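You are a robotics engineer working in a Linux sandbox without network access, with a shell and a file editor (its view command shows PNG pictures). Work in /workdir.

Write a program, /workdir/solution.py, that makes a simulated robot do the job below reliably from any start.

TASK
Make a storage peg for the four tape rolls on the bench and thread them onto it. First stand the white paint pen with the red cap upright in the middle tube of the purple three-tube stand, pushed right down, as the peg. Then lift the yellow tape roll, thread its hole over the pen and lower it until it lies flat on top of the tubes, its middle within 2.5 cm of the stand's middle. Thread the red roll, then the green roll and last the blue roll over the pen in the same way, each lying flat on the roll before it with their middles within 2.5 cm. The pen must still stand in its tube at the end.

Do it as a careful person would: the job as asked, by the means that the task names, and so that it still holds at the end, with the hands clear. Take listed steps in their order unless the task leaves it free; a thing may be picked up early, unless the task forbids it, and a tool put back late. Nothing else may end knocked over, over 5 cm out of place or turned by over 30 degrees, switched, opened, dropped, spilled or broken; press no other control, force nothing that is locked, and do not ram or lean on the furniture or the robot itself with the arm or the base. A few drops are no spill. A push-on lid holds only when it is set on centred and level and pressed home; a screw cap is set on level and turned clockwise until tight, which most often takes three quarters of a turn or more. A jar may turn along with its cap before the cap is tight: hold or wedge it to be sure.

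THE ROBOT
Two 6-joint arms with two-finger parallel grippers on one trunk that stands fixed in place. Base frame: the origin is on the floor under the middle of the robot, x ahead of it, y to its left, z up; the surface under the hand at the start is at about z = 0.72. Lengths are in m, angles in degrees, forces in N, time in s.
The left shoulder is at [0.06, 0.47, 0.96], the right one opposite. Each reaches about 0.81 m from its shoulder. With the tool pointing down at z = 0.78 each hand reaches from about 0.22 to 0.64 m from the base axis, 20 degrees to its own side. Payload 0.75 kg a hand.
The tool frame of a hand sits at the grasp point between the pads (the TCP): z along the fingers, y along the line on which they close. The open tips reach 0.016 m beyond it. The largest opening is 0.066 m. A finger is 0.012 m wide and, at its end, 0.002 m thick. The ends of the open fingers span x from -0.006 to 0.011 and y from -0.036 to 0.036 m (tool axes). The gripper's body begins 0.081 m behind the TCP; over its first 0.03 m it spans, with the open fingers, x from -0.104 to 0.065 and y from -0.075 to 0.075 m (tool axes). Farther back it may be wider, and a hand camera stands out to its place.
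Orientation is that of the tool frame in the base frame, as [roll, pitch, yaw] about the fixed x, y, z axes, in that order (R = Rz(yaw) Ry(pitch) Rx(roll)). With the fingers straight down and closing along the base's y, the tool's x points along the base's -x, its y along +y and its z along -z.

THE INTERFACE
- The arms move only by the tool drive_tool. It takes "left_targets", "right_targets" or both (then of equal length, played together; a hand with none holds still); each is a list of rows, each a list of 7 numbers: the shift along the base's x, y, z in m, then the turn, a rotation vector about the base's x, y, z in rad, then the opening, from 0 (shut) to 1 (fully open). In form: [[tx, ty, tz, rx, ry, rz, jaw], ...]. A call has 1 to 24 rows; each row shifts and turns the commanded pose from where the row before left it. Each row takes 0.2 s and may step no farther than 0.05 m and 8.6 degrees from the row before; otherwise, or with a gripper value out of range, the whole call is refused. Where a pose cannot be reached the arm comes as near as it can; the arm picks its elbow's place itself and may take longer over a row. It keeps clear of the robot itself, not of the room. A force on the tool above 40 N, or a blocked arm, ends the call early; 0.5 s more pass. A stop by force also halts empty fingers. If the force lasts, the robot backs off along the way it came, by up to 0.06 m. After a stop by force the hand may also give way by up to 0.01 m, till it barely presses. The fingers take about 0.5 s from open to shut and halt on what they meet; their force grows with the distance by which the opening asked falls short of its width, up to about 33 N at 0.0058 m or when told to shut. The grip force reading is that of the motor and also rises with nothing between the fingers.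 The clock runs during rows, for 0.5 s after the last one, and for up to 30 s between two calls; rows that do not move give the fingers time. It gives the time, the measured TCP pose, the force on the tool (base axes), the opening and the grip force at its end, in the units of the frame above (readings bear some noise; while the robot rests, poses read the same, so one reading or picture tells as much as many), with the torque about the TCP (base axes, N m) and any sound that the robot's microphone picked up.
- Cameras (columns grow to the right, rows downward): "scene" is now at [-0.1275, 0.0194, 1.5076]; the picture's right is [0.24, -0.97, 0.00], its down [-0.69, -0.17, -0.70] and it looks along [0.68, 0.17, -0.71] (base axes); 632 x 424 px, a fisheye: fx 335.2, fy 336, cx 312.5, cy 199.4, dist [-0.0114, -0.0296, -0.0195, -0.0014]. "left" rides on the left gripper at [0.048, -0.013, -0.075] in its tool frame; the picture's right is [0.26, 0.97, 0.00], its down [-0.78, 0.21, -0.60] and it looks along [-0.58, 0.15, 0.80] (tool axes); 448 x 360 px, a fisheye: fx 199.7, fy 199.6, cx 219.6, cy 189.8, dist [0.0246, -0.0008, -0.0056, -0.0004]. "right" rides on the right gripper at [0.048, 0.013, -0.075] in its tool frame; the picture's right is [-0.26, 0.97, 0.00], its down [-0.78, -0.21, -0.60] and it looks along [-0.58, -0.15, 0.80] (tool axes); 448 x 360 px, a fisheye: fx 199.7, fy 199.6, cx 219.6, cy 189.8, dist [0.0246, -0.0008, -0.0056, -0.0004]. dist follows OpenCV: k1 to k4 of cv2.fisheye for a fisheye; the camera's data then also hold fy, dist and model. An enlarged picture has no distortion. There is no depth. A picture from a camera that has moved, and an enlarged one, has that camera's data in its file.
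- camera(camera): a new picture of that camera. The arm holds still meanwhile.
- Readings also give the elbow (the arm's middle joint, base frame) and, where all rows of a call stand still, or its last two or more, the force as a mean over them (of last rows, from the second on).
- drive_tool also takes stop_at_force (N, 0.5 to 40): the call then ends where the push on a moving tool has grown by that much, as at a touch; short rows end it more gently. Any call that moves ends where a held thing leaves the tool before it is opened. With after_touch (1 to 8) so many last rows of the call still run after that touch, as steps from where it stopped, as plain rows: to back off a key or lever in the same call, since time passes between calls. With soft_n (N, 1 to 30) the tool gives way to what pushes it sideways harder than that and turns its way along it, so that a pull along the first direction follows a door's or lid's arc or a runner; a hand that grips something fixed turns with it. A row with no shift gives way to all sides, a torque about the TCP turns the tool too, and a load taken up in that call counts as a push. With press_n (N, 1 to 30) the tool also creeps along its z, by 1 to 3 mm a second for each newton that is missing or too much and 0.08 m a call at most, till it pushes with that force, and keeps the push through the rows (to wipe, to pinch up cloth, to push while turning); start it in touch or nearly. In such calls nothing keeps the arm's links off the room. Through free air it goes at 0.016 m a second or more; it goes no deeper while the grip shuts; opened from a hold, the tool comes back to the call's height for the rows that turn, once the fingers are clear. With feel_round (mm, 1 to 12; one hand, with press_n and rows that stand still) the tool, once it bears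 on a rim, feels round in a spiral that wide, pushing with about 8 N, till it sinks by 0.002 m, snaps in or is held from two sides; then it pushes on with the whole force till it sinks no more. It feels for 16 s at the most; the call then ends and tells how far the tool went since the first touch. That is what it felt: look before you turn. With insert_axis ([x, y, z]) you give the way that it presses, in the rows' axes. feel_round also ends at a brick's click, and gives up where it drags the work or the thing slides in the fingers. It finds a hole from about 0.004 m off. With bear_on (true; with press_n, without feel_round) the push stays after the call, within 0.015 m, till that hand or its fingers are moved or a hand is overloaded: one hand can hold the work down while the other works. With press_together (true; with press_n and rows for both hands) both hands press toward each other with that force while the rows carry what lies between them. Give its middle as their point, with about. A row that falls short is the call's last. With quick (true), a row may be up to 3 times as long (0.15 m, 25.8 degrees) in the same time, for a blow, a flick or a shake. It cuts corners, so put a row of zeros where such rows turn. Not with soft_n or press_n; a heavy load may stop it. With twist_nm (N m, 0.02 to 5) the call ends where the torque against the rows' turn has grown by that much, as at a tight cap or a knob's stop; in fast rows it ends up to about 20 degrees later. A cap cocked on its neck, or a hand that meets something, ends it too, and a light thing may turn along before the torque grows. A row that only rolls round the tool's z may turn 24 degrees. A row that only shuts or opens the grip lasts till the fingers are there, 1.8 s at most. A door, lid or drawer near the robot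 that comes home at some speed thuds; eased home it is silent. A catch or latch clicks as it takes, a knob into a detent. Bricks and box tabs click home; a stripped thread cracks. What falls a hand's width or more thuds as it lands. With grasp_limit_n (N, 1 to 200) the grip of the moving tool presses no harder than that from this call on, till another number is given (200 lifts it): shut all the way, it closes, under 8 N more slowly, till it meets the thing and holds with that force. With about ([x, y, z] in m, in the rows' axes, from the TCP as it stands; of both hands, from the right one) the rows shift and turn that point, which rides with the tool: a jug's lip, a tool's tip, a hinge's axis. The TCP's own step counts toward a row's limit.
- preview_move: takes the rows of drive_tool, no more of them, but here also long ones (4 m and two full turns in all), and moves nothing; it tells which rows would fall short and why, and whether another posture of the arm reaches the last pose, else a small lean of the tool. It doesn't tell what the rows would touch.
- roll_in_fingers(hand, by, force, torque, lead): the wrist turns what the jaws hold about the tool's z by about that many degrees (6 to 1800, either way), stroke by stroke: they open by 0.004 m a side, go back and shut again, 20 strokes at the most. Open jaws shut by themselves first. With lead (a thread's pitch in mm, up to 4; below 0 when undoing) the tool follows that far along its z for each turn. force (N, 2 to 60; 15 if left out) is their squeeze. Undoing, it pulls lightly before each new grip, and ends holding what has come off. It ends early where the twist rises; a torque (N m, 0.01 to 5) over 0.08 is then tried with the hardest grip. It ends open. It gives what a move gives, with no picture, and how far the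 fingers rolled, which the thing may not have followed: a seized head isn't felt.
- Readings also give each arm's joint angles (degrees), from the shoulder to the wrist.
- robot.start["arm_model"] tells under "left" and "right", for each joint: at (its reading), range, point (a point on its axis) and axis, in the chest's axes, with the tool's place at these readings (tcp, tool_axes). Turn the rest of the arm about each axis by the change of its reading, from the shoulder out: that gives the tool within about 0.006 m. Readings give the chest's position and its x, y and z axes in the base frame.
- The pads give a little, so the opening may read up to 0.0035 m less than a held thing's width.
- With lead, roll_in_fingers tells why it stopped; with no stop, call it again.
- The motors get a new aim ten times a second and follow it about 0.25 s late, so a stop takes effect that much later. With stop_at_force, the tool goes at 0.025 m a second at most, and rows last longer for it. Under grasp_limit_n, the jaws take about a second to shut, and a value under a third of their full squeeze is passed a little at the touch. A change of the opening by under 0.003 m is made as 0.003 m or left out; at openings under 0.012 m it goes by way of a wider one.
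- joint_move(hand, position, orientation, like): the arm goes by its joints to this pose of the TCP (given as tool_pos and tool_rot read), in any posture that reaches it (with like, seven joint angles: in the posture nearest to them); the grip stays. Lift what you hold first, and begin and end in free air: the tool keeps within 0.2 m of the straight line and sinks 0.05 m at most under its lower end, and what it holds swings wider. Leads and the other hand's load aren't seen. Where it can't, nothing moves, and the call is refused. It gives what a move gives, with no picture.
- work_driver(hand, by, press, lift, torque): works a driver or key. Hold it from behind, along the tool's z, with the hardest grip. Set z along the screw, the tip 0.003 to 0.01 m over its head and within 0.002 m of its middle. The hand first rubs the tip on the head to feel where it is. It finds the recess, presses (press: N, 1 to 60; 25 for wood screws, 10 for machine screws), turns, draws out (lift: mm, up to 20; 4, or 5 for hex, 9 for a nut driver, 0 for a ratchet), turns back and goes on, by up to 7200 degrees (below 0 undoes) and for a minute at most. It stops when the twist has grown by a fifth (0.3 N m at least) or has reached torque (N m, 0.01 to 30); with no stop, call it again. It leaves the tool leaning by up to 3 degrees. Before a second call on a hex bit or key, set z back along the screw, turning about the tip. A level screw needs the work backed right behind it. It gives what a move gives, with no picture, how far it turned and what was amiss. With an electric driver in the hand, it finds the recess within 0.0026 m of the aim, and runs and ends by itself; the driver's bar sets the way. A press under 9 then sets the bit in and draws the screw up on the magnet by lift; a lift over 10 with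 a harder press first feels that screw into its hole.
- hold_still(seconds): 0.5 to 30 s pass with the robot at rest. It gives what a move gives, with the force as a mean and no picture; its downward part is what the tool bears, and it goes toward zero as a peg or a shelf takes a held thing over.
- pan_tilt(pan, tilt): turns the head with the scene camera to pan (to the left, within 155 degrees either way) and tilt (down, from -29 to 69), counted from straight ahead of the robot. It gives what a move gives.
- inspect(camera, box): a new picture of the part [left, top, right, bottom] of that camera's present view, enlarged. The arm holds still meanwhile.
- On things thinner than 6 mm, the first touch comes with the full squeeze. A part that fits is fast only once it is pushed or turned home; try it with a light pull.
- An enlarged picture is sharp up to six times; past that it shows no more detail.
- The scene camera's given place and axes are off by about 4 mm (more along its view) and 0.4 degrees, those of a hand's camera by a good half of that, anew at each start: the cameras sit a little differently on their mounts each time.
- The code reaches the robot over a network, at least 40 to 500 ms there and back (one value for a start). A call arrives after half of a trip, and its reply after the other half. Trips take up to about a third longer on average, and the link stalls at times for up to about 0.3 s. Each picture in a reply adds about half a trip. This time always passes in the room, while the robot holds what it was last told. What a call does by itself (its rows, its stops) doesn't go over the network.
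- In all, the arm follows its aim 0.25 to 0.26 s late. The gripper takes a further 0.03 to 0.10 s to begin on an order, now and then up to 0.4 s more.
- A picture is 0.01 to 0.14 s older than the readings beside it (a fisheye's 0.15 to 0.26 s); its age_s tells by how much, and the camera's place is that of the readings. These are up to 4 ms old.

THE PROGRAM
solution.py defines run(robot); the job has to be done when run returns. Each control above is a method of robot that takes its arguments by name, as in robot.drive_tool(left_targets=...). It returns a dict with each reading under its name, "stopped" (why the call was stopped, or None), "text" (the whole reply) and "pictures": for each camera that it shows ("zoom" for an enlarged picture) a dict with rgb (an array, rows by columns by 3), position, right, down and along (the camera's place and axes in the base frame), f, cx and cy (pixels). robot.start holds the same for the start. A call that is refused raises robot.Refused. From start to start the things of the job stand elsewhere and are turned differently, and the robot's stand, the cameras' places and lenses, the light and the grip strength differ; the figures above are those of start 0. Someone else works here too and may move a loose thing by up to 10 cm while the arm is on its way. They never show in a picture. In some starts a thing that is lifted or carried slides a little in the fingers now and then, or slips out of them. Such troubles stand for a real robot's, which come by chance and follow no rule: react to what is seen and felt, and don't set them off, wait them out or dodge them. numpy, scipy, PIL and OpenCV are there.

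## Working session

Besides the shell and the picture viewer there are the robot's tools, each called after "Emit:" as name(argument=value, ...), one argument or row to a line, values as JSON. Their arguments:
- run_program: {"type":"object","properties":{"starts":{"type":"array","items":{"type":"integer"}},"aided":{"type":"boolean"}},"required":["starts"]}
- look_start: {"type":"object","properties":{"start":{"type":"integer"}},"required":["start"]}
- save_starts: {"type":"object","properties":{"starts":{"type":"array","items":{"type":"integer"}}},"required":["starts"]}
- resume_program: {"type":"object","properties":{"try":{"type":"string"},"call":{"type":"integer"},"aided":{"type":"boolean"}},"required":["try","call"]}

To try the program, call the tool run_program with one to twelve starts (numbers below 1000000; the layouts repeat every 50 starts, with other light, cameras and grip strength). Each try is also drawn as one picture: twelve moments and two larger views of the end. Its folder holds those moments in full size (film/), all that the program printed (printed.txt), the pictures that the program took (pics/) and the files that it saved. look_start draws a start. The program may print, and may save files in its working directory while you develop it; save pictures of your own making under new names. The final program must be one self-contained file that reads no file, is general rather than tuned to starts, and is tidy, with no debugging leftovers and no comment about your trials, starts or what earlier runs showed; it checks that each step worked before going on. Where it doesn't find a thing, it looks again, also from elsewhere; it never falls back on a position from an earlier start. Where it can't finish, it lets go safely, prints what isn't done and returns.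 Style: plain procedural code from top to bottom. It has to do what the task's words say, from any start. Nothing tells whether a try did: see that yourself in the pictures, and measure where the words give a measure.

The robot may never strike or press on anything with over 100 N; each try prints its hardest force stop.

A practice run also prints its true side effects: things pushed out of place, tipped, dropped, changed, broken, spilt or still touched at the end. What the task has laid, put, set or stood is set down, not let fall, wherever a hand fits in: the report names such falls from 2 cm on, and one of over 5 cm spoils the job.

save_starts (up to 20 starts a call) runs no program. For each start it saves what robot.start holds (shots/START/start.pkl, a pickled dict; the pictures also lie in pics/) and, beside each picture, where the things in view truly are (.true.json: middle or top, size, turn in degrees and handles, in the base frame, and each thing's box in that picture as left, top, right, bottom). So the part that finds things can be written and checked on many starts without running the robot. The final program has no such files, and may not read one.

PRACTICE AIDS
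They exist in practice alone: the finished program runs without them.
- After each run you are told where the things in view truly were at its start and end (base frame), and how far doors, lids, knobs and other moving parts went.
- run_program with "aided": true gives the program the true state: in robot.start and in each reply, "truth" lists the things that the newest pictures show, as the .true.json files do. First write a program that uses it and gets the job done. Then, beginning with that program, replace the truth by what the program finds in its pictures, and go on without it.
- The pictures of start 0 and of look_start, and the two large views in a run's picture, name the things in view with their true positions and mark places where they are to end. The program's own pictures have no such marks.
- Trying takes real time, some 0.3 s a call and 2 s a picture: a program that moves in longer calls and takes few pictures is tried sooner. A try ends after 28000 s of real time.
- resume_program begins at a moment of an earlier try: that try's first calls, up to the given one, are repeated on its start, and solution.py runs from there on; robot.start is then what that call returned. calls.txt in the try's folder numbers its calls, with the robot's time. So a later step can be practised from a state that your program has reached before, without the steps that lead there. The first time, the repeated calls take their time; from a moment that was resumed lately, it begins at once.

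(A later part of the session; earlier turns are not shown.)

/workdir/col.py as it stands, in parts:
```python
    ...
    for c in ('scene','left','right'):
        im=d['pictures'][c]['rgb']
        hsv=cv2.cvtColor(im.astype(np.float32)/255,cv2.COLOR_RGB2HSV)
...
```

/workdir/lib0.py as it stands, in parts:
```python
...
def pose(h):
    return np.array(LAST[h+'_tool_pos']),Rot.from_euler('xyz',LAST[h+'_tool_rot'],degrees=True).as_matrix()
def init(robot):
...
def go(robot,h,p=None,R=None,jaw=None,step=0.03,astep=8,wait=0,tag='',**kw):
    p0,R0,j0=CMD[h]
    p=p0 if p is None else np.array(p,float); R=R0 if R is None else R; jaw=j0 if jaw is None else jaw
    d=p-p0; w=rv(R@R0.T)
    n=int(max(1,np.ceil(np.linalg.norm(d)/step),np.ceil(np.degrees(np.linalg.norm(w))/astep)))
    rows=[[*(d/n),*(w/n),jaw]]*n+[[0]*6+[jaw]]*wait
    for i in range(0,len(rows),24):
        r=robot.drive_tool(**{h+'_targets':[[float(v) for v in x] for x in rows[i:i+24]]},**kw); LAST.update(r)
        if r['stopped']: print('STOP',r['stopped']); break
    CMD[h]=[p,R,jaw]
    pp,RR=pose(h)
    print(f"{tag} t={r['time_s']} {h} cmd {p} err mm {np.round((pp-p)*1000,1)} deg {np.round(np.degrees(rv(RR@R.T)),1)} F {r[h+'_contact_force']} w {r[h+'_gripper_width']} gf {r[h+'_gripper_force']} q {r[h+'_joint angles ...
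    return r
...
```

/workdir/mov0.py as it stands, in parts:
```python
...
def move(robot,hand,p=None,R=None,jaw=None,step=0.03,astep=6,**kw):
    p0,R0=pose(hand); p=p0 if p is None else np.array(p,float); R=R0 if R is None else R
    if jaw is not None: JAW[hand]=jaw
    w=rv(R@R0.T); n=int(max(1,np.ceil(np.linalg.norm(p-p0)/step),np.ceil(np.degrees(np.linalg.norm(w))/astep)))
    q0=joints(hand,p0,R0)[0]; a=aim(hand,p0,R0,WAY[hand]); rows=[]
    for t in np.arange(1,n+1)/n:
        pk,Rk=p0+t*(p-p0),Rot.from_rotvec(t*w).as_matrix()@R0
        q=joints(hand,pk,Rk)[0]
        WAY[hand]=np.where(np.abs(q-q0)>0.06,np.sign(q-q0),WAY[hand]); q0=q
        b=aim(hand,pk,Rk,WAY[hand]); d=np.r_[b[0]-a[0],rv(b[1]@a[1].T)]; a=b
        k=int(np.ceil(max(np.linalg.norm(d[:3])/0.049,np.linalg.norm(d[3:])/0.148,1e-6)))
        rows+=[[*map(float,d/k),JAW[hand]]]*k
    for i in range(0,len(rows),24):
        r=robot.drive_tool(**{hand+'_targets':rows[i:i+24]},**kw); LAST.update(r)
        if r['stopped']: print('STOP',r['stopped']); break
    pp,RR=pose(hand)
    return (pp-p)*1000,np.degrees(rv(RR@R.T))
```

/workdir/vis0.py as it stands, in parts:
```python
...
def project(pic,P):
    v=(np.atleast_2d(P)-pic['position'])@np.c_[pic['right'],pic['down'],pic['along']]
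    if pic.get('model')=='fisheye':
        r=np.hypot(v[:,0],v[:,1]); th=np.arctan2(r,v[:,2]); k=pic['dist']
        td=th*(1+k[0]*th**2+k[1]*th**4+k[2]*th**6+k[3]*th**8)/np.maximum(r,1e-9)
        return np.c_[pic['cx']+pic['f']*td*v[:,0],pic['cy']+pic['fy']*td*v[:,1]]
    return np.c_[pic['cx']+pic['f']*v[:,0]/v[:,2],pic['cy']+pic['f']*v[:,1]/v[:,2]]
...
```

```bash
cd /workdir; python3 - <<'E'
import pickle,numpy as np
from scipy.spatial.transform import Rotation as Rot
np.set_printoptions(precision=4,suppress=True,linewidth=200)
A=[]
for s in range(40):
    d=pickle.load(open(f'shots/{s}/start.pkl','rb'))
    R=Rot.from_euler('xyz',d['right_tool_rot'],degrees=True).as_matrix(); p=d['pictures']['right']; sc=d['pictures']['scene']
    A.append(np.r_[d['chest position'],np.diag(d['chest axes']),(p['position']-d['right_tool_pos'])@R,p['along']@R,p['f'],p['cx'],p['cy'],sc['f'],sc['cx'],sc['cy'],sc['position'],d['left_tool_pos'][2],d['right_tool_pos'][2]])
A=np.array(A); print(A.min(0)); print(A.max(0))
E
cat > core.py <<'E'
"""Stand the paint pen in the stand's middle tube and thread the four tape rolls onto it.

Poses are 4 x 4 matrices in the base frame. Things are measured by fitting their outlines to
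enlarged pictures. A hand is steered onto a thing by its own camera; what it holds is steered
to its place by the other hand's camera and the scene camera, both lined up on the stand.
"""
import cv2
import numpy as np
from numpy.linalg import inv, norm
from scipy.spatial.transform import Rotation

BENCH = 0.72
UP = np.array([0.0, 0.0, 1.0])
SIDE = {"left": -1, "right": 1}
OTHER = {"left": "right", "right": "left"}
FULL_OPENING = 0.066

# Rolls in their order: outer radius, outer radius of the card core, height. Origin in the middle.
ROLLS = {"yellow": (0.045, 0.035, 0.02), "red": (0.045, 0.035, 0.02),
         "green": (0.045, 0.035, 0.02), "blue": (0.048, 0.0375, 0.012)}
# The stand has its origin under its middle and its tubes along y.
TUBE_TOP, TUBE_FLOOR, TUBE_PITCH = 0.048, 0.008, 0.05
# The pen has its origin at its foot and z toward the cap.
PEN_LENGTH, PEN_RADIUS, PEN_GRIP = 0.1355, 0.0081, 0.07
# Lowest hue, highest hue and lowest saturation of each colour.
COLOURS = {"yellow": (41, 70, 0.4), "red": (-18, 14, 0.4), "green": (85, 155, 0.25),
           "blue": (205, 243, 0.35), "purple": (246, 295, 0.33)}

reading = {}  # the newest readings of the robot
way = {}      # for each hand, the way in which each joint turned last
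jaw = {}      # for each hand, the opening asked last
views = {}    # for each camera, a whole picture; a hand camera's pose is that in its tool frame
known = {}    # for each thing, the pose at which it was seen last


# ---------------------------------------------------------------- poses

def frame(position=(0, 0, 0), axes=np.eye(3)):
    pose = np.eye(4)
    pose[:3, :3], pose[:3, 3] = axes, position
    return pose


def turn(vector):
    return Rotation.from_rotvec(vector).as_matrix()


def yawed(degrees):
    return turn(np.radians(degrees) * UP)


def unit(vector):
    return vector / max(norm(vector), 1e-12)


def carry(pose, points):
    return np.asarray(points) @ pose[:3, :3].T + pose[:3, 3]


def between(a, b):
    """The shift and the turn, both in base axes, that lead from pose a to pose b."""
    return np.r_[b[:3, 3] - a[:3, 3], Rotation.from_matrix(b[:3, :3] @ a[:3, :3].T).as_rotvec()]


def moved(pose, step):
    return frame(pose[:3, 3] + step[:3], turn(step[3:]) @ pose[:3, :3])


def raised(pose, height):
    return frame(height * UP) @ pose


def tilt_of(pose):
    return np.degrees(np.arccos(np.clip(pose[2, 2], -1, 1)))


def upright(pose):
    """The pose's axes after the smallest turn that brings its z upward."""
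    return turn(unit(np.cross(pose[:3, 2], UP)) * np.radians(tilt_of(pose))) @ pose[:3, :3]


def pointing(heading, lean):
    """Tool axes with the fingers leaning from straight down toward a heading, camera below."""
    return yawed(heading) @ turn([0, np.radians(180 - lean), 0])


# ---------------------------------------------------------------- arms

def shoulder(hand):
    return np.array([0.06, -0.47 * SIDE[hand], 0.96])


def joints(hand, pose):
    """The six joint angles for a tool pose (as for a right arm) and the arm's stretch."""
    wrist = carry(pose, [0, 0, -0.2]) - shoulder(hand)
    upper, fore, kink, stretch = np.hypot(0.0595, 0.3), 0.3, np.arctan2(0.0595, 0.3), norm(wrist)
    at_shoulder, at_elbow = np.arccos(np.clip(
        [(upper**2 + stretch**2 - fore**2) / (2 * upper * stretch),
         (upper**2 + fore**2 - stretch**2) / (2 * upper * fore)], -1, 1))
    base = np.arctan2(wrist[1], wrist[0])
    lift = np.arctan2(norm(wrist[:2]), wrist[2]) - at_shoulder - kink
    elbow = np.pi - at_elbow + kink
    rest = Rotation.from_euler("ZY", [base, lift + elbow]).as_matrix().T @ pose[:3, :3]
    wrist_angles = [np.arctan2(rest[1, 2], rest[0, 2]), np.arccos(np.clip(rest[2, 2], -1, 1)),
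                    np.arctan2(rest[2, 1], -rest[2, 0])]
    return np.degrees([base, lift, elbow, *wrist_angles]), stretch


def pose_at(hand, angles):
    upper = Rotation.from_euler("ZY", angles[:2], degrees=True)
    fore = upper * Rotation.from_euler("Y", angles[2], degrees=True)
    tool = fore * Rotation.from_euler("ZYZ", angles[3:], degrees=True)
    reach = upper.apply([0.0595, 0, 0.3]) + fore.apply(0.3 * UP) + tool.apply(0.2 * UP)
    return frame(shoulder(hand) + reach, tool.as_matrix())


def strain(hand, pose):
    """How awkward a tool pose is; from 100 on the arm cannot take it."""
    angles, stretch = joints(hand, pose)
    wrist = carry(pose, [0, 0, -0.2])
    nearness = np.array([(stretch - 0.52) / 0.078, (0.3 - stretch) / 0.12, (40 - angles[4]) / 26,
                         (angles[4] - 90) / 30, (abs(angles[3]) - 80) / 80,
                         (abs(angles[5]) - 130) / 36, (angles[1] - 55) / 12,
                         (0.2 - norm(wrist[:2])) / 0.1])
    return np.sum(np.maximum(nearness, 0) ** 2) + 100 * np.any(nearness > 1)


def tool_pose(hand):
    axes = Rotation.from_euler("xyz", reading[hand + "_tool_rot"], degrees=True).as_matrix()
    return frame(reading[hand + "_tool_pos"], axes)


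def aim_for(hand, pose):
    """The command that holds the tool at a pose: friction makes each joint trail its aim."""
    angles, stretch = joints(hand, pose)
    return pose_at(hand, angles + way[hand] * [0.1, 3.7 * stretch**2, 0.4, 0.2, 0.2, 0.1])


def drive(robot, hand, rows):
    """Play rows of shifts and turns; False if the robot stopped early."""
    for first in range(0, len(rows), 24):
        targets = [[*map(float, row), jaw[hand]] for row in rows[first:first + 24]]
        reading.update(robot.drive_tool(**{hand + "_targets": targets}))
        if reading["stopped"]:
            return False
    return True


def follow(robot, hand, path):
    """Lead the tool from where it is through a list of poses."""
    angles, aim, rows = joints(hand, tool_pose(hand))[0], aim_for(hand, tool_pose(hand)), []
    for pose in path:
        before, angles = angles, joints(hand, pose)[0]
        way[hand] = np.where(abs(angles - before) > 0.06, np.sign(angles - before), way[hand])
        step, aim = between(aim, aim_for(hand, pose)), aim_for(hand, pose)
        parts = 1 + int(max(norm(step[:3]) / 0.049, norm(step[3:]) / 0.148))
        rows += [step / parts] * parts
    return drive(robot, hand, rows)


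def line(start, goal, pace):
    step = between(start, goal)
    count = 1 + int(max(norm(step[:3]) / pace, norm(step[3:]) / 0.1))
    return [moved(start, step * (i + 1) / count) for i in range(count)]


def arc(hand, start, goal, pace):
    """A path on which the joints turn evenly while the tool's height changes evenly too."""
    a, b = joints(hand, start)[0], joints(hand, goal)[0]
    count = 1 + int(max(norm(between(start, goal)[:3]) / pace, max(abs(b - a)) / (200 * pace)))
    shares = np.arange(1, count + 1) / count
    path = [pose_at(hand, a + share * (b - a)) for share in shares]
    heights = start[2, 3] + shares * (goal[2, 3] - start[2, 3])
    return [raised(pose, height - pose[2, 3]) for pose, height in zip(path, heights)]


def move(robot, hand, goal, pace=0.02):
    return follow(robot, hand, line(tool_pose(hand), goal, pace))


def swing(robot, hand, goal, pace=0.035):
    return follow(robot, hand, arc(hand, tool_pose(hand), goal, pace))


def settle(robot, hand, goal, pace=0.008, across=0.0015, down=0.002):
    """Move in a line, and correct until the readings are within the given distances."""
    for _ in range(4):
        if not move(robot, hand, goal, pace):
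            return False
        miss = between(tool_pose(hand), goal)
        if norm(miss[:2]) < across and abs(miss[2]) < down:
            break
    return True


def set_opening(robot, hand, width):
    jaw[hand] = float(min(width / FULL_OPENING, 1))
    return drive(robot, hand, [np.zeros(6)] * 2)


def holding(hand):
    return jaw[hand] == 0 and 0.005 < reading[hand + "_gripper_width"] < 0.024


def park(robot, hand):
    """Take a hand up and to its own side, out of the way and out of the scene camera's view."""
    goal = frame([0.33, -0.48 * SIDE[hand], 0.98], pointing(15 * SIDE[hand], 10))
    if norm(between(tool_pose(hand), goal)[:3]) > 0.05:
        if tool_pose(hand)[2, 3] < BENCH + 0.17:
            move(robot, hand, raised(tool_pose(hand), BENCH + 0.2 - tool_pose(hand)[2, 3]), 0.03)
        jaw[hand] = 1.0
        swing(robot, hand, goal, 0.045)


# ---------------------------------------------------------------- pictures

def picture(data):
    axes = np.c_[data["right"], data["down"], data["along"]]
    return {"rgb": np.asarray(data["rgb"], np.float32), "dist": data.get("dist"),
            "pose": frame(data["position"], Rotation.from_matrix(axes).as_matrix()),
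            "f": np.array([data["f"], data.get("fy", data["f"])]),
            "centre": np.array([data["cx"], data["cy"]])}


def project(pic, points):
    local = carry(inv(pic["pose"]), np.atleast_2d(points))
    if pic["dist"] is None:
        return pic["centre"] + pic["f"] * local[:, :2] / np.maximum(local[:, 2:], 0.01)
    radius = norm(local[:, :2], axis=1, keepdims=True) + 1e-12
    angle = np.arctan2(radius, local[:, 2:])
    bent = angle * np.polyval([*pic["dist"][::-1], 1], angle**2)
    return pic["centre"] + pic["f"] * local[:, :2] * bent / radius


def whole_view(robot, camera):
    pic = picture(robot.camera(camera=camera)["pictures"][camera])
    mount = pic["pose"] if camera == "scene" else inv(tool_pose(camera)) @ pic["pose"]
    views[camera] = {**pic, "pose": mount}
    return pic


def close_view(robot, camera, things):
    """An enlarged picture of some things, given by name and pose; None if they are out of view."""
    view = dict(views[camera])
    if camera != "scene":
        view["pose"] = tool_pose(camera) @ view["pose"]
    points = np.vstack([carry(pose, outline) for name, pose in things.items()
                        for _, _, outline in outlines(name, pose, view)])
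    pixels, margin = project(view, points), 10 if camera == "scene" else 16
    size = view["rgb"].shape[1::-1]
    low, high = np.clip([pixels.min(0) - margin, pixels.max(0) + margin], 0, size).astype(int)
    if min(high - low) < 24:
        return None
    reply = robot.inspect(camera=camera, box=[*low.tolist(), *high.tolist()])
    return picture(reply["pictures"]["zoom"])


def top_view(pic):
    """A whole picture, redrawn as if its camera looked straight down on the bench."""
    eye, scale = pic["pose"][:3, 3], 400
    rows, columns = np.mgrid[:280, :640]
    points = np.c_[0.8 - rows.ravel() / scale, 0.8 - columns.ravel() / scale,
                   np.full(rows.size, BENCH)]
    pixels = project(pic, points).reshape(280, 640, 2).astype(np.float32)
    return {"rgb": cv2.remap(pic["rgb"], pixels, None, cv2.INTER_LINEAR), "dist": None,
            "pose": frame(eye, [[0, -1, 0], [-1, 0, 0], [0, 0, -1]]),
            "f": np.full(2, scale * (eye[2] - BENCH)), "centre": scale * (0.8 - eye[1::-1])}


def colour_mask(pic, colour):
    if colour not in pic:
        hue, saturation, value = cv2.split(cv2.cvtColor(
            cv2.GaussianBlur(pic["rgb"] / 255, (0, 0), 0.7), cv2.COLOR_RGB2HSV))
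        low, high, least = COLOURS[colour]
        pic[colour] = np.float32(((hue - low) % 360 < high - low) & (saturation > least)
                                 & (saturation * value > 0.06))
    return pic[colour]


# ---------------------------------------------------------------- outlines of the things

def circle(radius, z, y=0):
    angles = np.linspace(0, 2 * np.pi, 40, endpoint=False)
    return np.c_[radius * np.cos(angles), y + radius * np.sin(angles), np.full(40, z)]


def cylinder(eye, radius, low, high, y=0, faces=(True, True)):
    """The outline of a cylinder along z as seen from eye, with or without its two end faces."""
    half = np.arccos(min(1, radius / np.hypot(eye[0], eye[1] - y)))
    near, far = np.linspace(-half, half, 24), np.linspace(-half, half - 2 * np.pi, 24)
    lower = far if faces[0] and eye[2] < low else near
    upper = far if faces[1] and eye[2] > high else near
    angles = np.r_[lower, upper[::-1]] + np.arctan2(eye[1] - y, eye[0])
    return np.c_[radius * np.cos(angles), y + radius * np.sin(angles), np.repeat([low, high], 24)]


def plate(eye):
    """The outline of the stand's foot, a slab with rounded edges, as seen from eye."""
    ball = np.vstack([circle(np.cos(a), np.sin(a))[::4] for a in np.linspace(-1.5, 1.5, 7)])
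    points = np.vstack([[x, y, z] + 0.0023 * ball for x in (-0.0324, 0.0324)
                        for y in (-0.0724, 0.0724) for z in (0.0023, 0.0053)])
    shadow = (points - eye)[:, :2] / (points - eye)[:, 2:]
    return points[cv2.convexHull(np.float32(1000 * shadow), returnPoints=False)[:, 0]]


def outlines(name, pose, pic):
    """A thing's outlines in its own frame: colour (None: any edge), whether a hole, points."""
    eye = carry(inv(pose), pic["pose"][:3, 3])
    if name == "stand":
        places = (-TUBE_PITCH, 0, TUBE_PITCH)
        return ([("purple", False, plate(eye))]
                + [("purple", False, cylinder(eye, 0.0154, TUBE_FLOOR, TUBE_TOP, y)) for y in places]
                + [(None, True, circle(0.011, TUBE_TOP, y)) for y in places])
    if name == "pen":
        return [("red", False, cylinder(eye, 0.0086, 0.096, PEN_LENGTH, faces=(False, True))),
                ("red", False, cylinder(eye, PEN_RADIUS, 0.0775, 0.086, faces=(False, False))),
                (None, False, cylinder(eye, PEN_RADIUS, 0, 0.0775, faces=(True, False)))]
    radius, core, height = ROLLS[name]
    return [(name, False, cylinder(eye, radius, -height / 2, height / 2)),
            (name, True, circle(core, np.sign(eye[2]) * height / 2))]


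def silhouette(name, pose, pic, corner, size):
    """Where the thing's colour should show in a window of the picture."""
    image = np.zeros(size[::-1], np.float32)
    for colour, hole, outline in outlines(name, pose, pic):
        if colour:
            pixels = np.clip(project(pic, carry(pose, outline)) - corner, -5000, 5000)
            cv2.fillPoly(image, [np.int32(pixels.round())], float(not hole))
    return image


def matches(name, pose, pic, count=1):
    """The best shifts of a thing across a picture, by its colour: a list of (score, pose)."""
    colour = outlines(name, pose, pic)[0][0]
    pixels = np.vstack([project(pic, carry(pose, o)) for _, _, o in outlines(name, pose, pic)])
    depth = carry(inv(pic["pose"]), pose[:3, 3])[2]
    rim = 1 + int(0.005 * pic["f"][0] / max(depth, 0.05))
    corner = np.maximum(pixels.min(0), -200).astype(int) - rim
    size = np.maximum(np.minimum(pixels.max(0), 850).astype(int) + rim - corner, 8)
    shape = silhouette(name, pose, pic, corner, size)
    shape -= 0.6 * (cv2.dilate(shape, np.ones((2 * rim + 1,) * 2)) - shape)
    mask = np.pad(colour_mask(pic, colour), [(size[1] // 2,) * 2, (size[0] // 2,) * 2])
    scores = cv2.matchTemplate(mask, shape, cv2.TM_CCORR) / max((shape > 0).sum(), 1)
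    found = []
    for _ in range(count):
        _, score, _, place = cv2.minMaxLoc(scores)
        shift = (place - size // 2 - corner) * depth / pic["f"]
        found.append((score, frame(pic["pose"][:3, :2] @ shift) @ pose))
        cv2.circle(scores, place, 8 * rim, -1, -1)
    return found


def sample(image, pixels):
    return cv2.remap(image, np.float32(pixels), None, cv2.INTER_LINEAR,
                     borderMode=cv2.BORDER_REPLICATE)


def edges(name, pose, pic, reach):
    """Look across the outlines, reach pixels each way, for their edges in the picture.

    Gives points of the thing, the normals and pixels of their edges, and how many were sought.
    """
    size = np.array(pic["rgb"].shape[1::-1])
    shape = silhouette(name, pose, pic, 0, size)
    steps = np.arange(-reach - 3, reach + 3.1, 0.5)
    found, sought = [], 0
    for colour, hole, outline in outlines(name, pose, pic):
        if colour is None and reach > 10:
            continue
        outline = np.vstack([outline, outline[:1]])
        trace = project(pic, carry(pose, outline))
        along = np.r_[0, np.cumsum(norm(np.diff(trace, axis=0), axis=1))]
        spots = np.linspace(0, along[-1] - 1, int(np.clip(along[-1] / 5, 12, 150)), endpoint=False)
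        points, ahead = (np.stack([np.interp(spots + lead, along, c) for c in outline.T], 1)
                         for lead in (0, 1))
        pixels = project(pic, carry(pose, points))
        outward = np.sign(cv2.contourArea(np.float32(trace), True)) * (-1 if hole else 1)
        normals = (project(pic, carry(pose, ahead)) - pixels)[:, ::-1] * [outward, -outward]
        normals /= norm(normals, axis=1, keepdims=True) + 1e-12
        lines = pixels[:, None] + steps[:, None] * normals[:, None]
        colours = sample(pic["rgb"], lines)
        if colour:
            inside = sample(colour_mask(pic, colour), lines) > 0.5
            hits = inside[:, 3:-7] & inside[:, 5:-5] & ~inside[:, 6:-4] & ~inside[:, 8:-2]
            open_edge = sample(shape, (pixels + 3 * normals)[None])[0] < 0.5
        else:
            change = colours[:, 7:-3] - colours[:, 4:-6]
            contrast = norm(change, axis=2) + 2 * abs(change[..., 0] - change[..., 2])
            hits = contrast >= np.maximum(contrast.max(1, keepdims=True), 12)
            open_edge = np.ones(len(points), bool)
        nearest = np.where(hits, abs(steps[5:-5]), np.inf).argmin(1) + 5
        window = nearest[:, None] + np.arange(-4, 5)
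        slope = np.take_along_axis(norm(np.diff(colours, axis=1), axis=2) ** 2, window, 1) + 1e-6
        seen = pixels + np.average(steps[window] + 0.25, 1, slope)[:, None] * normals
        good = open_edge & hits.any(1) & np.all((seen > 2) & (seen < size - 3), axis=1)
        found.append(np.c_[points, normals, seen][good])
        sought += open_edge.sum()
    found = np.vstack(found)
    return found[:, :3], found[:, 3:5], found[:, 5:], sought


def misfits(pose, pics, found):
    return np.concatenate([np.sum((project(pic, carry(pose, points)) - seen) * normals, axis=1)
                           for pic, (points, normals, seen, _) in zip(pics, found)])


def fit(name, guess, pics, shift=0.02, tilt=0.1, yaw=0.3, reaches=(30, 20, 12, 8, 5, 3)):
    """Fit a thing's pose to pictures; shift, tilt and yaw tell how far off the guess may be.

    Gives the pose and the share of the outlines that the pictures bear out.
    """
    trust = np.array([shift] * 3 + [tilt, tilt, yaw]) ** -2.0
    pose = guess
    for reach in reaches:
        found = [edges(name, pose, pic, reach) for pic in pics]
        for sharpness in (4, 6, 8):
            errors, scale = misfits(pose, pics, found), max(0.7, reach / sharpness)
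            slopes = np.stack([(misfits(moved(pose, 1e-5 * step), pics, found) - errors) / 1e-5
                               for step in np.eye(6)], 1)
            weighted = slopes.T / (2 * scale * (1 + (errors / scale) ** 2)) ** 2
            pose = moved(pose, -np.linalg.solve(weighted @ slopes + np.diag(trust),
                                                weighted @ errors + trust * between(guess, pose)))
    return pose, np.sum(abs(misfits(pose, pics, found)) < 1.5) / max(sum(f[3] for f in found), 1)


def locate(name, guess, pic, **limits):
    """Fit a thing to one picture, in which it may show some way off the guess."""
    return max((fit(name, start, [pic], **limits) for start in (guess, matches(name, guess, pic)[0][1])),
               key=lambda result: result[1])


# ---------------------------------------------------------------- finding things

def lying(name, heading):
    """The pose of a thing that lies at the middle of the bench, turned to a heading."""
    if name == "pen":
        axes = yawed(heading) @ turn([0, -np.pi / 2, 0])
        return frame([0.4, 0, BENCH + PEN_RADIUS], axes)
    return frame([0.4, 0, BENCH + (ROLLS[name][2] / 2 if name in ROLLS else 0)], yawed(heading))


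def search(robot, name, camera):
    """Look over the bench for a thing and check the likeliest places in enlarged pictures."""
    top = top_view(whole_view(robot, camera))
    headings = {"pen": range(0, 360, 10), "stand": range(-90, 90, 10)}.get(name, [0])
    places = [m for heading in headings for m in matches(name, lying(name, heading), top, 3)]
    tried = []
    for score, guess in sorted(places, key=lambda m: -m[0]):
        if score < 0.2 or len(tried) == 4:
            break
        if any(norm(guess[:3, 3] - other[:3, 3]) < 0.04 for other in tried):
            continue
        tried.append(guess)
        pic = close_view(robot, camera, {name: guess})
        if pic is not None:
            pose, support = locate(name, guess, pic, shift=0.01, tilt=0.05)
            if support > 0.5:
                known[name] = frame(pose[:3, 3], upright(pose)) if name == "stand" else pose
                return True
    return False


def find(robot, name):
    return search(robot, name, "scene")


def lined_up(robot, camera, things):
    """A picture of the stand and some things, its camera's pose corrected by the stand."""
    pic = close_view(robot, camera, {"stand": known["stand"], **things})
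    if pic is None:
        return None
    pose, support = locate("stand", known["stand"], pic, tilt=0.007 if camera == "scene" else 0.1)
    if support < 0.25:
        return None
    pic["pose"] = known["stand"] @ inv(pose) @ pic["pose"]
    return pic


def measure(robot, name, guess, cameras):
    """The pose of a thing on or over the stand, or None if it does not show there."""
    pics = [lined_up(robot, camera, {name: guess}) for camera in cameras]
    pics = [pic for pic in pics if pic is not None]
    if not pics:
        return None
    starts = [guess] + [matches(name, guess, pic)[0][1] for pic in pics]
    pose, support = max((fit(name, start, pics, tilt=0.2) for start in starts), key=lambda r: r[1])
    return pose if support > 0.25 else None


# ---------------------------------------------------------------- grips and places

def grip_on(name, hand, lean):
    """The tool's pose in the frame of a thing that it holds."""
    sine, cosine = np.sin(np.radians(lean)), np.cos(np.radians(lean))
    if name == "pen":
        axes = np.array([[sine, 0, -cosine], [0, 1, 0], [-cosine, 0, -sine]]) * [1, -1, 1]
        tip = np.array([0.0005 - PEN_RADIUS, 0, PEN_GRIP])
        return frame(tip - axes @ [-0.006, 0, 0.016], axes)
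    radius, core, height = ROLLS[name]
    axes = pointing(0, lean)
    tip = np.array([0.002, -SIDE[hand] * (radius + core - 0.005) / 2, 0.002 - height / 2])
    return frame(tip - axes @ [0.006, 0, 0.016], axes)


def seat(name):
    """Where a thing's origin is to end."""
    if name == "pen":
        return carry(known["stand"], TUBE_FLOOR * UP)
    heights = [size[2] for size in ROLLS.values()][:list(ROLLS).index(name) + 1]
    return carry(known["stand"], (TUBE_TOP + sum(heights) - heights[-1] / 2) * UP)


def over_stand(name):
    """Where a thing's origin waits, clear of the stand and the pen, before it is lowered."""
    height = TUBE_TOP + 0.03 if name == "pen" else TUBE_FLOOR + PEN_LENGTH + 0.035
    return carry(known["stand"], height * UP)


def lie_of(name, pose, heading):
    """A lying thing's frame for a grip: a roll's x to the heading, the pen's x upward."""
    if name == "pen":
        side = unit(np.cross(pose[:3, 2], UP))
        return frame(pose[:3, 3], np.c_[np.cross(side, pose[:3, 2]), side, pose[:3, 2]])
    side = unit(np.cross(pose[:3, 2], yawed(heading)[:, 0]))
    return frame(pose[:3, 3], np.c_[np.cross(side, pose[:3, 2]), side, pose[:3, 2]])


def hover(grasp, back, height):
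    return raised(grasp @ frame(-back * UP), height)


def plan(name):
    """Choose the hand, its lean, and its headings at the thing and over the stand."""
    options = []
    for hand in SIDE:
        for lean in (35,) if name == "pen" else (40, 45, 50):
            grip = grip_on(name, hand, lean)
            picks = []
            for heading in [0] if name == "pen" else SIDE[hand] * np.arange(-40, 101, 10):
                grasp = lie_of(name, known[name], heading) @ grip
                picks.append((strain(hand, grasp) + strain(hand, hover(grasp, 0.06, 0.04)), heading))
            puts = []
            for heading in SIDE[hand] * np.arange(30, 101, 5):
                axes = yawed(heading + (180 if name == "pen" else 0))
                puts.append((sum(strain(hand, frame(place, axes) @ grip)
                                 for place in (over_stand(name), seat(name)))
                             + ((abs(heading) - 65) / 50) ** 2, axes))
            pick, put = min(picks), min(puts, key=lambda p: p[0])
            options.append((pick[0] + put[0] + (lean - 40) / 10, hand, lean, pick[1], put[1]))
    return min(options, key=lambda option: option[0])


def watch(robot, hand):
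    """Bring a hand's camera to where it sees the stand past its open fingers."""
    target = carry(known["stand"], 0.075 * UP)
    options = []
    for heading in SIDE[hand] * np.arange(50, 111, 10):
        axes = pointing(heading, 45)
        eye = target - 0.27 * axes @ unit(np.array([-0.06, -0.02 * SIDE[hand], 1]))
        goal = frame(eye - axes @ views[hand]["pose"][:3, 3], axes)
        options.append((strain(hand, goal) + ((abs(heading) - 70) / 50) ** 2, goal))
    jaw[hand] = 1.0
    return swing(robot, hand, min(options, key=lambda option: option[0])[1], 0.045)


# ---------------------------------------------------------------- the steps

def pick_up(robot, name, hand, lean, heading):
    """Close in on a lying thing by the hand's own camera and grip it."""
    grip = grip_on(name, hand, lean)
    pose = lie_of(name, known[name], heading)
    jaw[hand] = 1.0
    swing(robot, hand, hover(pose @ grip, 0.06, 0.11))
    for back, height in ((0.06, 0.03), (0.02, 0.02)):
        if not settle(robot, hand, hover(pose @ grip, back, height), 0.02, 0.005, 0.006):
            return False
        pic = close_view(robot, hand, {name: pose})
        pose, support = locate(name, pose, pic)
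        if support < 0.35:
            return False
        pose = lie_of(name, pose, heading)
    set_opening(robot, hand, 0.03)
    if not (settle(robot, hand, hover(pose @ grip, 0.01, 0.012))
            and settle(robot, hand, pose @ grip)):
        return False
    set_opening(robot, hand, 0)
    return holding(hand)


def next_height(name, height, miss):
    """The height over its seat to which a held thing may go next, given its miss sideways."""
    if name == "pen":
        mouth = TUBE_TOP - TUBE_FLOOR
        if height < mouth - 0.005:
            return -0.003
        if miss < 0.0013 and mouth + 0.001 < height < mouth + 0.012:
            return mouth - 0.014
        return mouth + (0.006 if miss < 0.006 else 0.018)
    clear = over_stand(name)[2] - seat(name)[2]
    if height > clear - 0.03 and miss > 0.006:
        return clear - 0.008
    return -0.002 if miss < 0.003 and height < 0.015 else 0.008


def lower(robot, name, hand, grip):
    """Steer a held thing down onto its seat, measuring it before each move."""
    pose = tool_pose(hand) @ inv(grip)
    for _ in range(14):
        pose = measure(robot, name, pose, (OTHER[hand], "scene"))
        if pose is None:
            return False
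        grip = inv(pose) @ tool_pose(hand)
        offset = pose[:3, 3] - seat(name)
        if offset[2] < 0.002 and norm(offset[:2]) < 0.004:
            return True
        height = next_height(name, offset[2], norm(offset[:2]))
        goal = frame(seat(name) + height * UP, upright(pose)) @ grip
        if not (settle(robot, hand, goal) if height > 0 else move(robot, hand, goal, 0.005)):
            return False
        pose = tool_pose(hand) @ inv(grip)
    return False


def let_go(robot, hand):
    """Open a little and draw the fingers out."""
    set_opening(robot, hand, reading[hand + "_gripper_width"] + 0.012)
    move(robot, hand, hover(tool_pose(hand), 0.06, 0.03), 0.008)


def put_in_place(robot, name):
    if not (find(robot, "stand") and find(robot, name)):
        return False
    _, hand, lean, heading, axes = plan(name)
    if not pick_up(robot, name, hand, lean, heading):
        return False
    grip = grip_on(name, hand, lean)
    goal = frame(over_stand(name), axes) @ grip
    lifted = raised(tool_pose(hand), goal[2, 3] - tool_pose(hand)[2, 3])
    if not (move(robot, hand, lifted, 0.015) and swing(robot, hand, goal, 0.025)):
        return False
    watch(robot, OTHER[hand])
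    if not lower(robot, name, hand, grip):
        return False
    let_go(robot, hand)
    park(robot, hand)
    known[name] = measure(robot, name, frame(seat(name)), (OTHER[hand], "scene"))
    park(robot, OTHER[hand])
    return known[name] is not None


def run(robot):
    reading.update(robot.start)
    for hand in SIDE:
        way[hand], jaw[hand] = np.zeros(6), 1.0
        whole_view(robot, hand)
        park(robot, hand)
    reading.update(robot.pan_tilt(pan=3, tilt=54))
    for name in ("pen", *ROLLS):
        if not put_in_place(robot, name):
            print("Not done:", name)
            return
    print("Done.")
E
cat > dbg.py <<'E'


# ======== practice-only logging ========
import pickle as _pk, time as _time, traceback as _tb
np.set_printoptions(precision=1, suppress=True, linewidth=200)
_LOG=[]; _T={'truth':None,'n':0}
def _truth(name):
    T=_T['truth'] or []
    if name=='pen':
        c=[t for t in T if t['name']=='paint pen cap' and abs(t['centre'][1])<0.5]; b=[t for t in T if t['name']=='paint pen' and abs(t['centre'][1])<0.5]
        return [(t['centre'],t['tilt']) for t in b+c]
    if name=='stand': return [t['top'] for t in T if 'well' in t['name']]
    return [(t['centre'],t['tilt']) for t in T if t['name']==('masking tape' if name=='blue' else 'tape roll')]
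class _R:
    def __init__(s,r): s._r=r; s.start=r.start; s.Refused=r.Refused
    def __getattr__(s,k):
        f=getattr(s._r,k)
        def g(**kw):
            r=f(**kw); _T['n']+=1
            if r.get('truth'): _T['truth']=r['truth']
            if k=='drive_tool':
                h='left' if 'left_targets' in kw else 'right'
                print(f"   #{_T['n']} t{r['time_s']} {h[0]} n{len(kw[h+'_targets'])} p{r[h+'_tool_pos']} q{[round(x) for x in r[h+'_joint angles']]} F{r[h+'_contact_force']} w{r[h+'_gripper_width']}"+(f" STOP {r['stopped']}" if r['stopped'] else ''))
                extra=[l for l in r['text'].split('\n') if not l.startswith(('left_','right_','time_s','chest','head')) and 'joints allow' not in l]
                if extra: print('   TEXT',extra)
            return r
        return g
_picture=picture
def picture(data):
    p=_picture(data); p['id']=_T['n']; return p
def _slim(p): return {k:(np.uint8(v) if k=='rgb' else np.copy(v) if k=='pose' else v) for k,v in p.items() if k not in COLOURS}
def _ps(T): return f"{np.round(T[:3,3]*1000,1)} ax{np.round(T[:3,2]*57.3,1)}"
_locate=locate
def locate(name,guess,pic,**kw):
    r=_locate(name,guess,pic,**kw)
    print(f" #{pic.get('id')} locate {name} sup {r[1]:.2f} {_ps(r[0])} d{between(guess,r[0])*[1000,1000,1000,57.3,57.3,57.3]}")
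    _LOG.append(dict(kind='locate',name=name,guess=guess,pose=r[0],sup=r[1],pics=[_slim(pic)],kw=kw,truth=_T['truth']))
    return r
_fit=fit
def fit(name,guess,pics,**kw):
    r=_fit(name,guess,pics,**kw); _T['fits'].append((name,guess,pics,r)); return r
_T['fits']=[]
_measure=measure
def measure(robot,name,guess,cameras,*a,**kw):
    _T['fits']=[]
    r=_measure(robot,name,guess,cameras,*a,**kw)
    F=[f for f in _T['fits'] if f[0]==name]
    if F:
        f=max(F,key=lambda f:f[3][1])
        _LOG.append(dict(kind='measure',name=name,guess=guess,pose=f[3][0],sup=f[3][1],pics=[_slim(p) for p in f[2]],stand=known['stand'],truth=_T['truth']))
    s=''
    if r is not None:
        s=f"sup {f[3][1]:.2f} off {(r[:3,3]-seat(name))*1000} ax {r[:2,2]*57.3} dguess {(r[:3,3]-guess[:3,3])*1000}"
        st=_truth('stand'); tr=_truth(name)
        if st and tr:
            base=np.array(st[0])+[0,0,seat(name)[2]-seat('pen')[2]]
            if name=='pen' and len(tr)==2:
                ax=unit(np.array(tr[1][0])-tr[0][0]); s+=f" TRUE mid {(np.array(tr[0][0])-base)*1000} (mine {(carry(r,[0,0,.0615])-seat(name))*1000}) ax {ax[:2]*57.3}"
            elif name!='pen':
                t=min(tr,key=lambda t:norm(np.array(t[0])-base-(r[:3,3]-seat(name)))); s+=f" TRUE {(np.array(t[0])-base)*1000} tilt {t[1]}"
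    print(f"MEASURE {name} {s}")
    return r
def _wrap(n):
    f=globals()[n]
    def g(*a,**k):
        args=[x for x in a if isinstance(x,(str,int,float,np.integer))]
        print(f">{n} {args} call {_T['n']}")
        r=f(*a,**k)
        print(f"<{n} {r if not isinstance(r,(tuple,np.ndarray)) else [x for x in r if np.ndim(x)==0]}")
        return r
    globals()[n]=g
for _n in ('plan','pick_up','lower','let_go','put_in_place','find','watch','set_down','shift_over'):
    if _n in globals(): _wrap(_n)
_run=run
def run(robot):
    t0=_time.time()
    try: _run(_R(robot))
    finally:
        _pk.dump(_LOG,open('log.pkl','wb')); print('real',round(_time.time()-t0),'cpu',round(_time.process_time()))
E
cat > t7.py <<'E'
import pickle,json,time,core
from core import *
np.set_printoptions(precision=1,suppress=True,linewidth=200)
t0=time.time()
for s in range(0,40,3):
    d=pickle.load(open(f'shots/{s}/start.pkl','rb'))
    top=top_view(picture(d['pictures']['scene']))
    out=[]
    for name in ('pen','stand',*ROLLS):
        headings = {"pen": range(0, 360, 10), "stand": range(-90, 90, 10)}.get(name, [0])
        places = sorted([m for heading in headings for m in matches(name, lying(name, heading), top, 3)],key=lambda m:-m[0])
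        b=places[0]; o=[m for m in places if norm(m[1][:3,3]-b[1][:3,3])>0.04][0]
        out.append(f"{name} {b[0]:.2f}/{o[0]:.2f} {b[1][0,3]:.3f},{b[1][1,3]:.3f}")
    print(s,' | '.join(out))
print(time.time()-t0)
cv2.imwrite('m.png',top['rgb'][...,::-1])
for n in ('pen','red'): print(grip_on(n,'right',35).round(3)*1000,np.linalg.det(grip_on(n,'right',35)))
E
python3 t7.py
```

```text
[ -0.0003  -0.0002   0.9598   1.       1.       1.       0.047    0.0121  -0.0752  -0.5782  -0.1547   0.8012 199.7    219.6    189.8    335.2    312.5    199.4     -0.1517  -0.0294   1.479    0.9343
   0.9136]
[  0.0002   0.0002   0.9602   1.       1.       1.       0.0481   0.0131  -0.0745  -0.5748  -0.1501   0.8039 199.7    219.6    189.8    335.2    312.5    199.4     -0.1173   0.0407   1.5252   1.0388
   1.0416]
0 pen 0.77/0.75 0.630,-0.314 | stand 0.91/0.54 0.523,0.042 | yellow 0.69/0.32 0.447,0.217 | red 0.75/0.27 0.358,-0.069 | green 0.71/0.30 0.474,0.355 | blue 0.70/0.23 0.474,-0.166
3 pen 0.81/0.80 0.576,-0.312 | stand 0.89/0.53 0.475,0.112 | yellow 0.72/0.30 0.301,0.267 | red 0.75/0.29 0.333,-0.109 | green 0.75/0.31 0.533,0.291 | blue 0.63/0.22 0.445,-0.196
6 pen 0.82/0.80 0.541,-0.366 | stand 0.92/0.54 0.405,-0.062 | yellow 0.73/0.26 0.282,0.148 | red 0.69/0.29 0.272,-0.136 | green 0.74/0.28 0.457,0.336 | blue 0.81/0.25 0.407,-0.201
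9 pen 0.82/0.72 0.427,0.077 | stand 0.93/0.53 0.510,0.105 | yellow 0.77/0.30 0.420,0.286 | red 0.78/0.30 0.390,-0.030 | green 0.72/0.29 0.472,0.430 | blue 0.29/0.18 0.512,-0.154
12 pen 0.78/0.77 0.637,-0.544 | stand 0.94/0.54 0.523,0.013 | yellow 0.77/0.31 0.363,0.269 | red 0.79/0.28 0.390,-0.151 | green 0.74/0.30 0.489,0.387 | blue 0.72/0.30 0.504,-0.320
15 pen 0.82/0.78 0.583,-0.270 | stand 0.91/0.55 0.465,0.085 | yellow 0.67/0.30 0.333,0.259 | red 0.70/0.29 0.341,-0.022 | green 0.70/0.32 0.459,0.338 | blue 0.73/0.26 0.455,-0.149
18 pen 0.76/0.74 0.583,-0.307 | stand 0.93/0.53 0.490,0.065 | yellow 0.68/0.27 0.343,0.242 | red 0.63/0.27 0.341,-0.089 | green 0.69/0.29 0.494,0.402 | blue 0.67/0.20 0.455,-0.191
21 pen 0.74/0.69 0.375,0.082 | stand 0.94/0.54 0.468,0.050 | yellow 0.71/0.28 0.328,0.272 | red 0.72/0.29 0.331,-0.072 | green 0.69/0.29 0.417,0.459 | blue 0.78/0.19 0.455,-0.161
24 pen 0.80/0.78 0.635,-0.369 | stand 0.95/0.54 0.523,0.023 | yellow 0.72/0.27 0.380,0.165 | red 0.77/0.28 0.437,-0.163 | green 0.70/0.29 0.511,0.311 | blue 0.77/0.28 0.445,-0.308
27 pen 0.79/0.79 0.578,-0.485 | stand 0.81/0.52 0.460,0.078 | yellow 0.69/0.21 0.319,0.279 | red 0.66/0.28 0.348,-0.101 | green 0.66/0.28 0.494,0.439 | blue 0.49/0.23 0.469,-0.154
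30 pen 0.78/0.78 0.578,-0.270 | stand 0.92/0.53 0.440,0.068 | yellow 0.69/0.31 0.319,0.279 | red 0.72/0.30 0.304,-0.101 | green 0.67/0.32 0.393,0.414 | blue 0.73/0.23 0.415,-0.255
33 pen 0.81/0.72 0.375,0.082 | stand 0.88/0.52 0.448,0.140 | yellow 0.72/0.26 0.348,0.244 | red 0.75/0.28 0.338,-0.067 | green 0.72/0.28 0.400,0.444 | blue 0.59/0.19 0.455,-0.149
36 pen 0.79/0.75 0.586,-0.369 | stand 0.93/0.54 0.440,-0.052 | yellow 0.73/0.27 0.452,0.126 | red 0.66/0.29 0.336,-0.197 | green 0.72/0.28 0.521,0.249 | blue 0.76/0.27 0.452,-0.251
39 pen 0.79/0.79 0.642,-0.272 | stand 0.92/0.54 0.483,0.135 | yellow 0.68/0.34 0.402,0.286 | red 0.82/0.30 0.415,-0.086 | green 0.76/0.32 0.555,0.308 | blue 0.76/0.26 0.405,-0.223
4.604576349258423
[[  574.    -0.  -819.     9.]
 [    0. -1000.     0.     0.]
 [ -819.    -0.  -574.    74.]
 [    0.     0.     0.  1000.]] 1.0
[[-819.    0.  574.   -2.]
 [   0. 1000.    0.  -38.]
 [-574.    0. -819.    9.]
 [   0.    0.    0. 1000.]] 1.0[ WARN:0@4.838] global loadsave.cpp:1063 imwrite_ Unsupported depth image for selected encoder is fallbacked to CV_8U.
```

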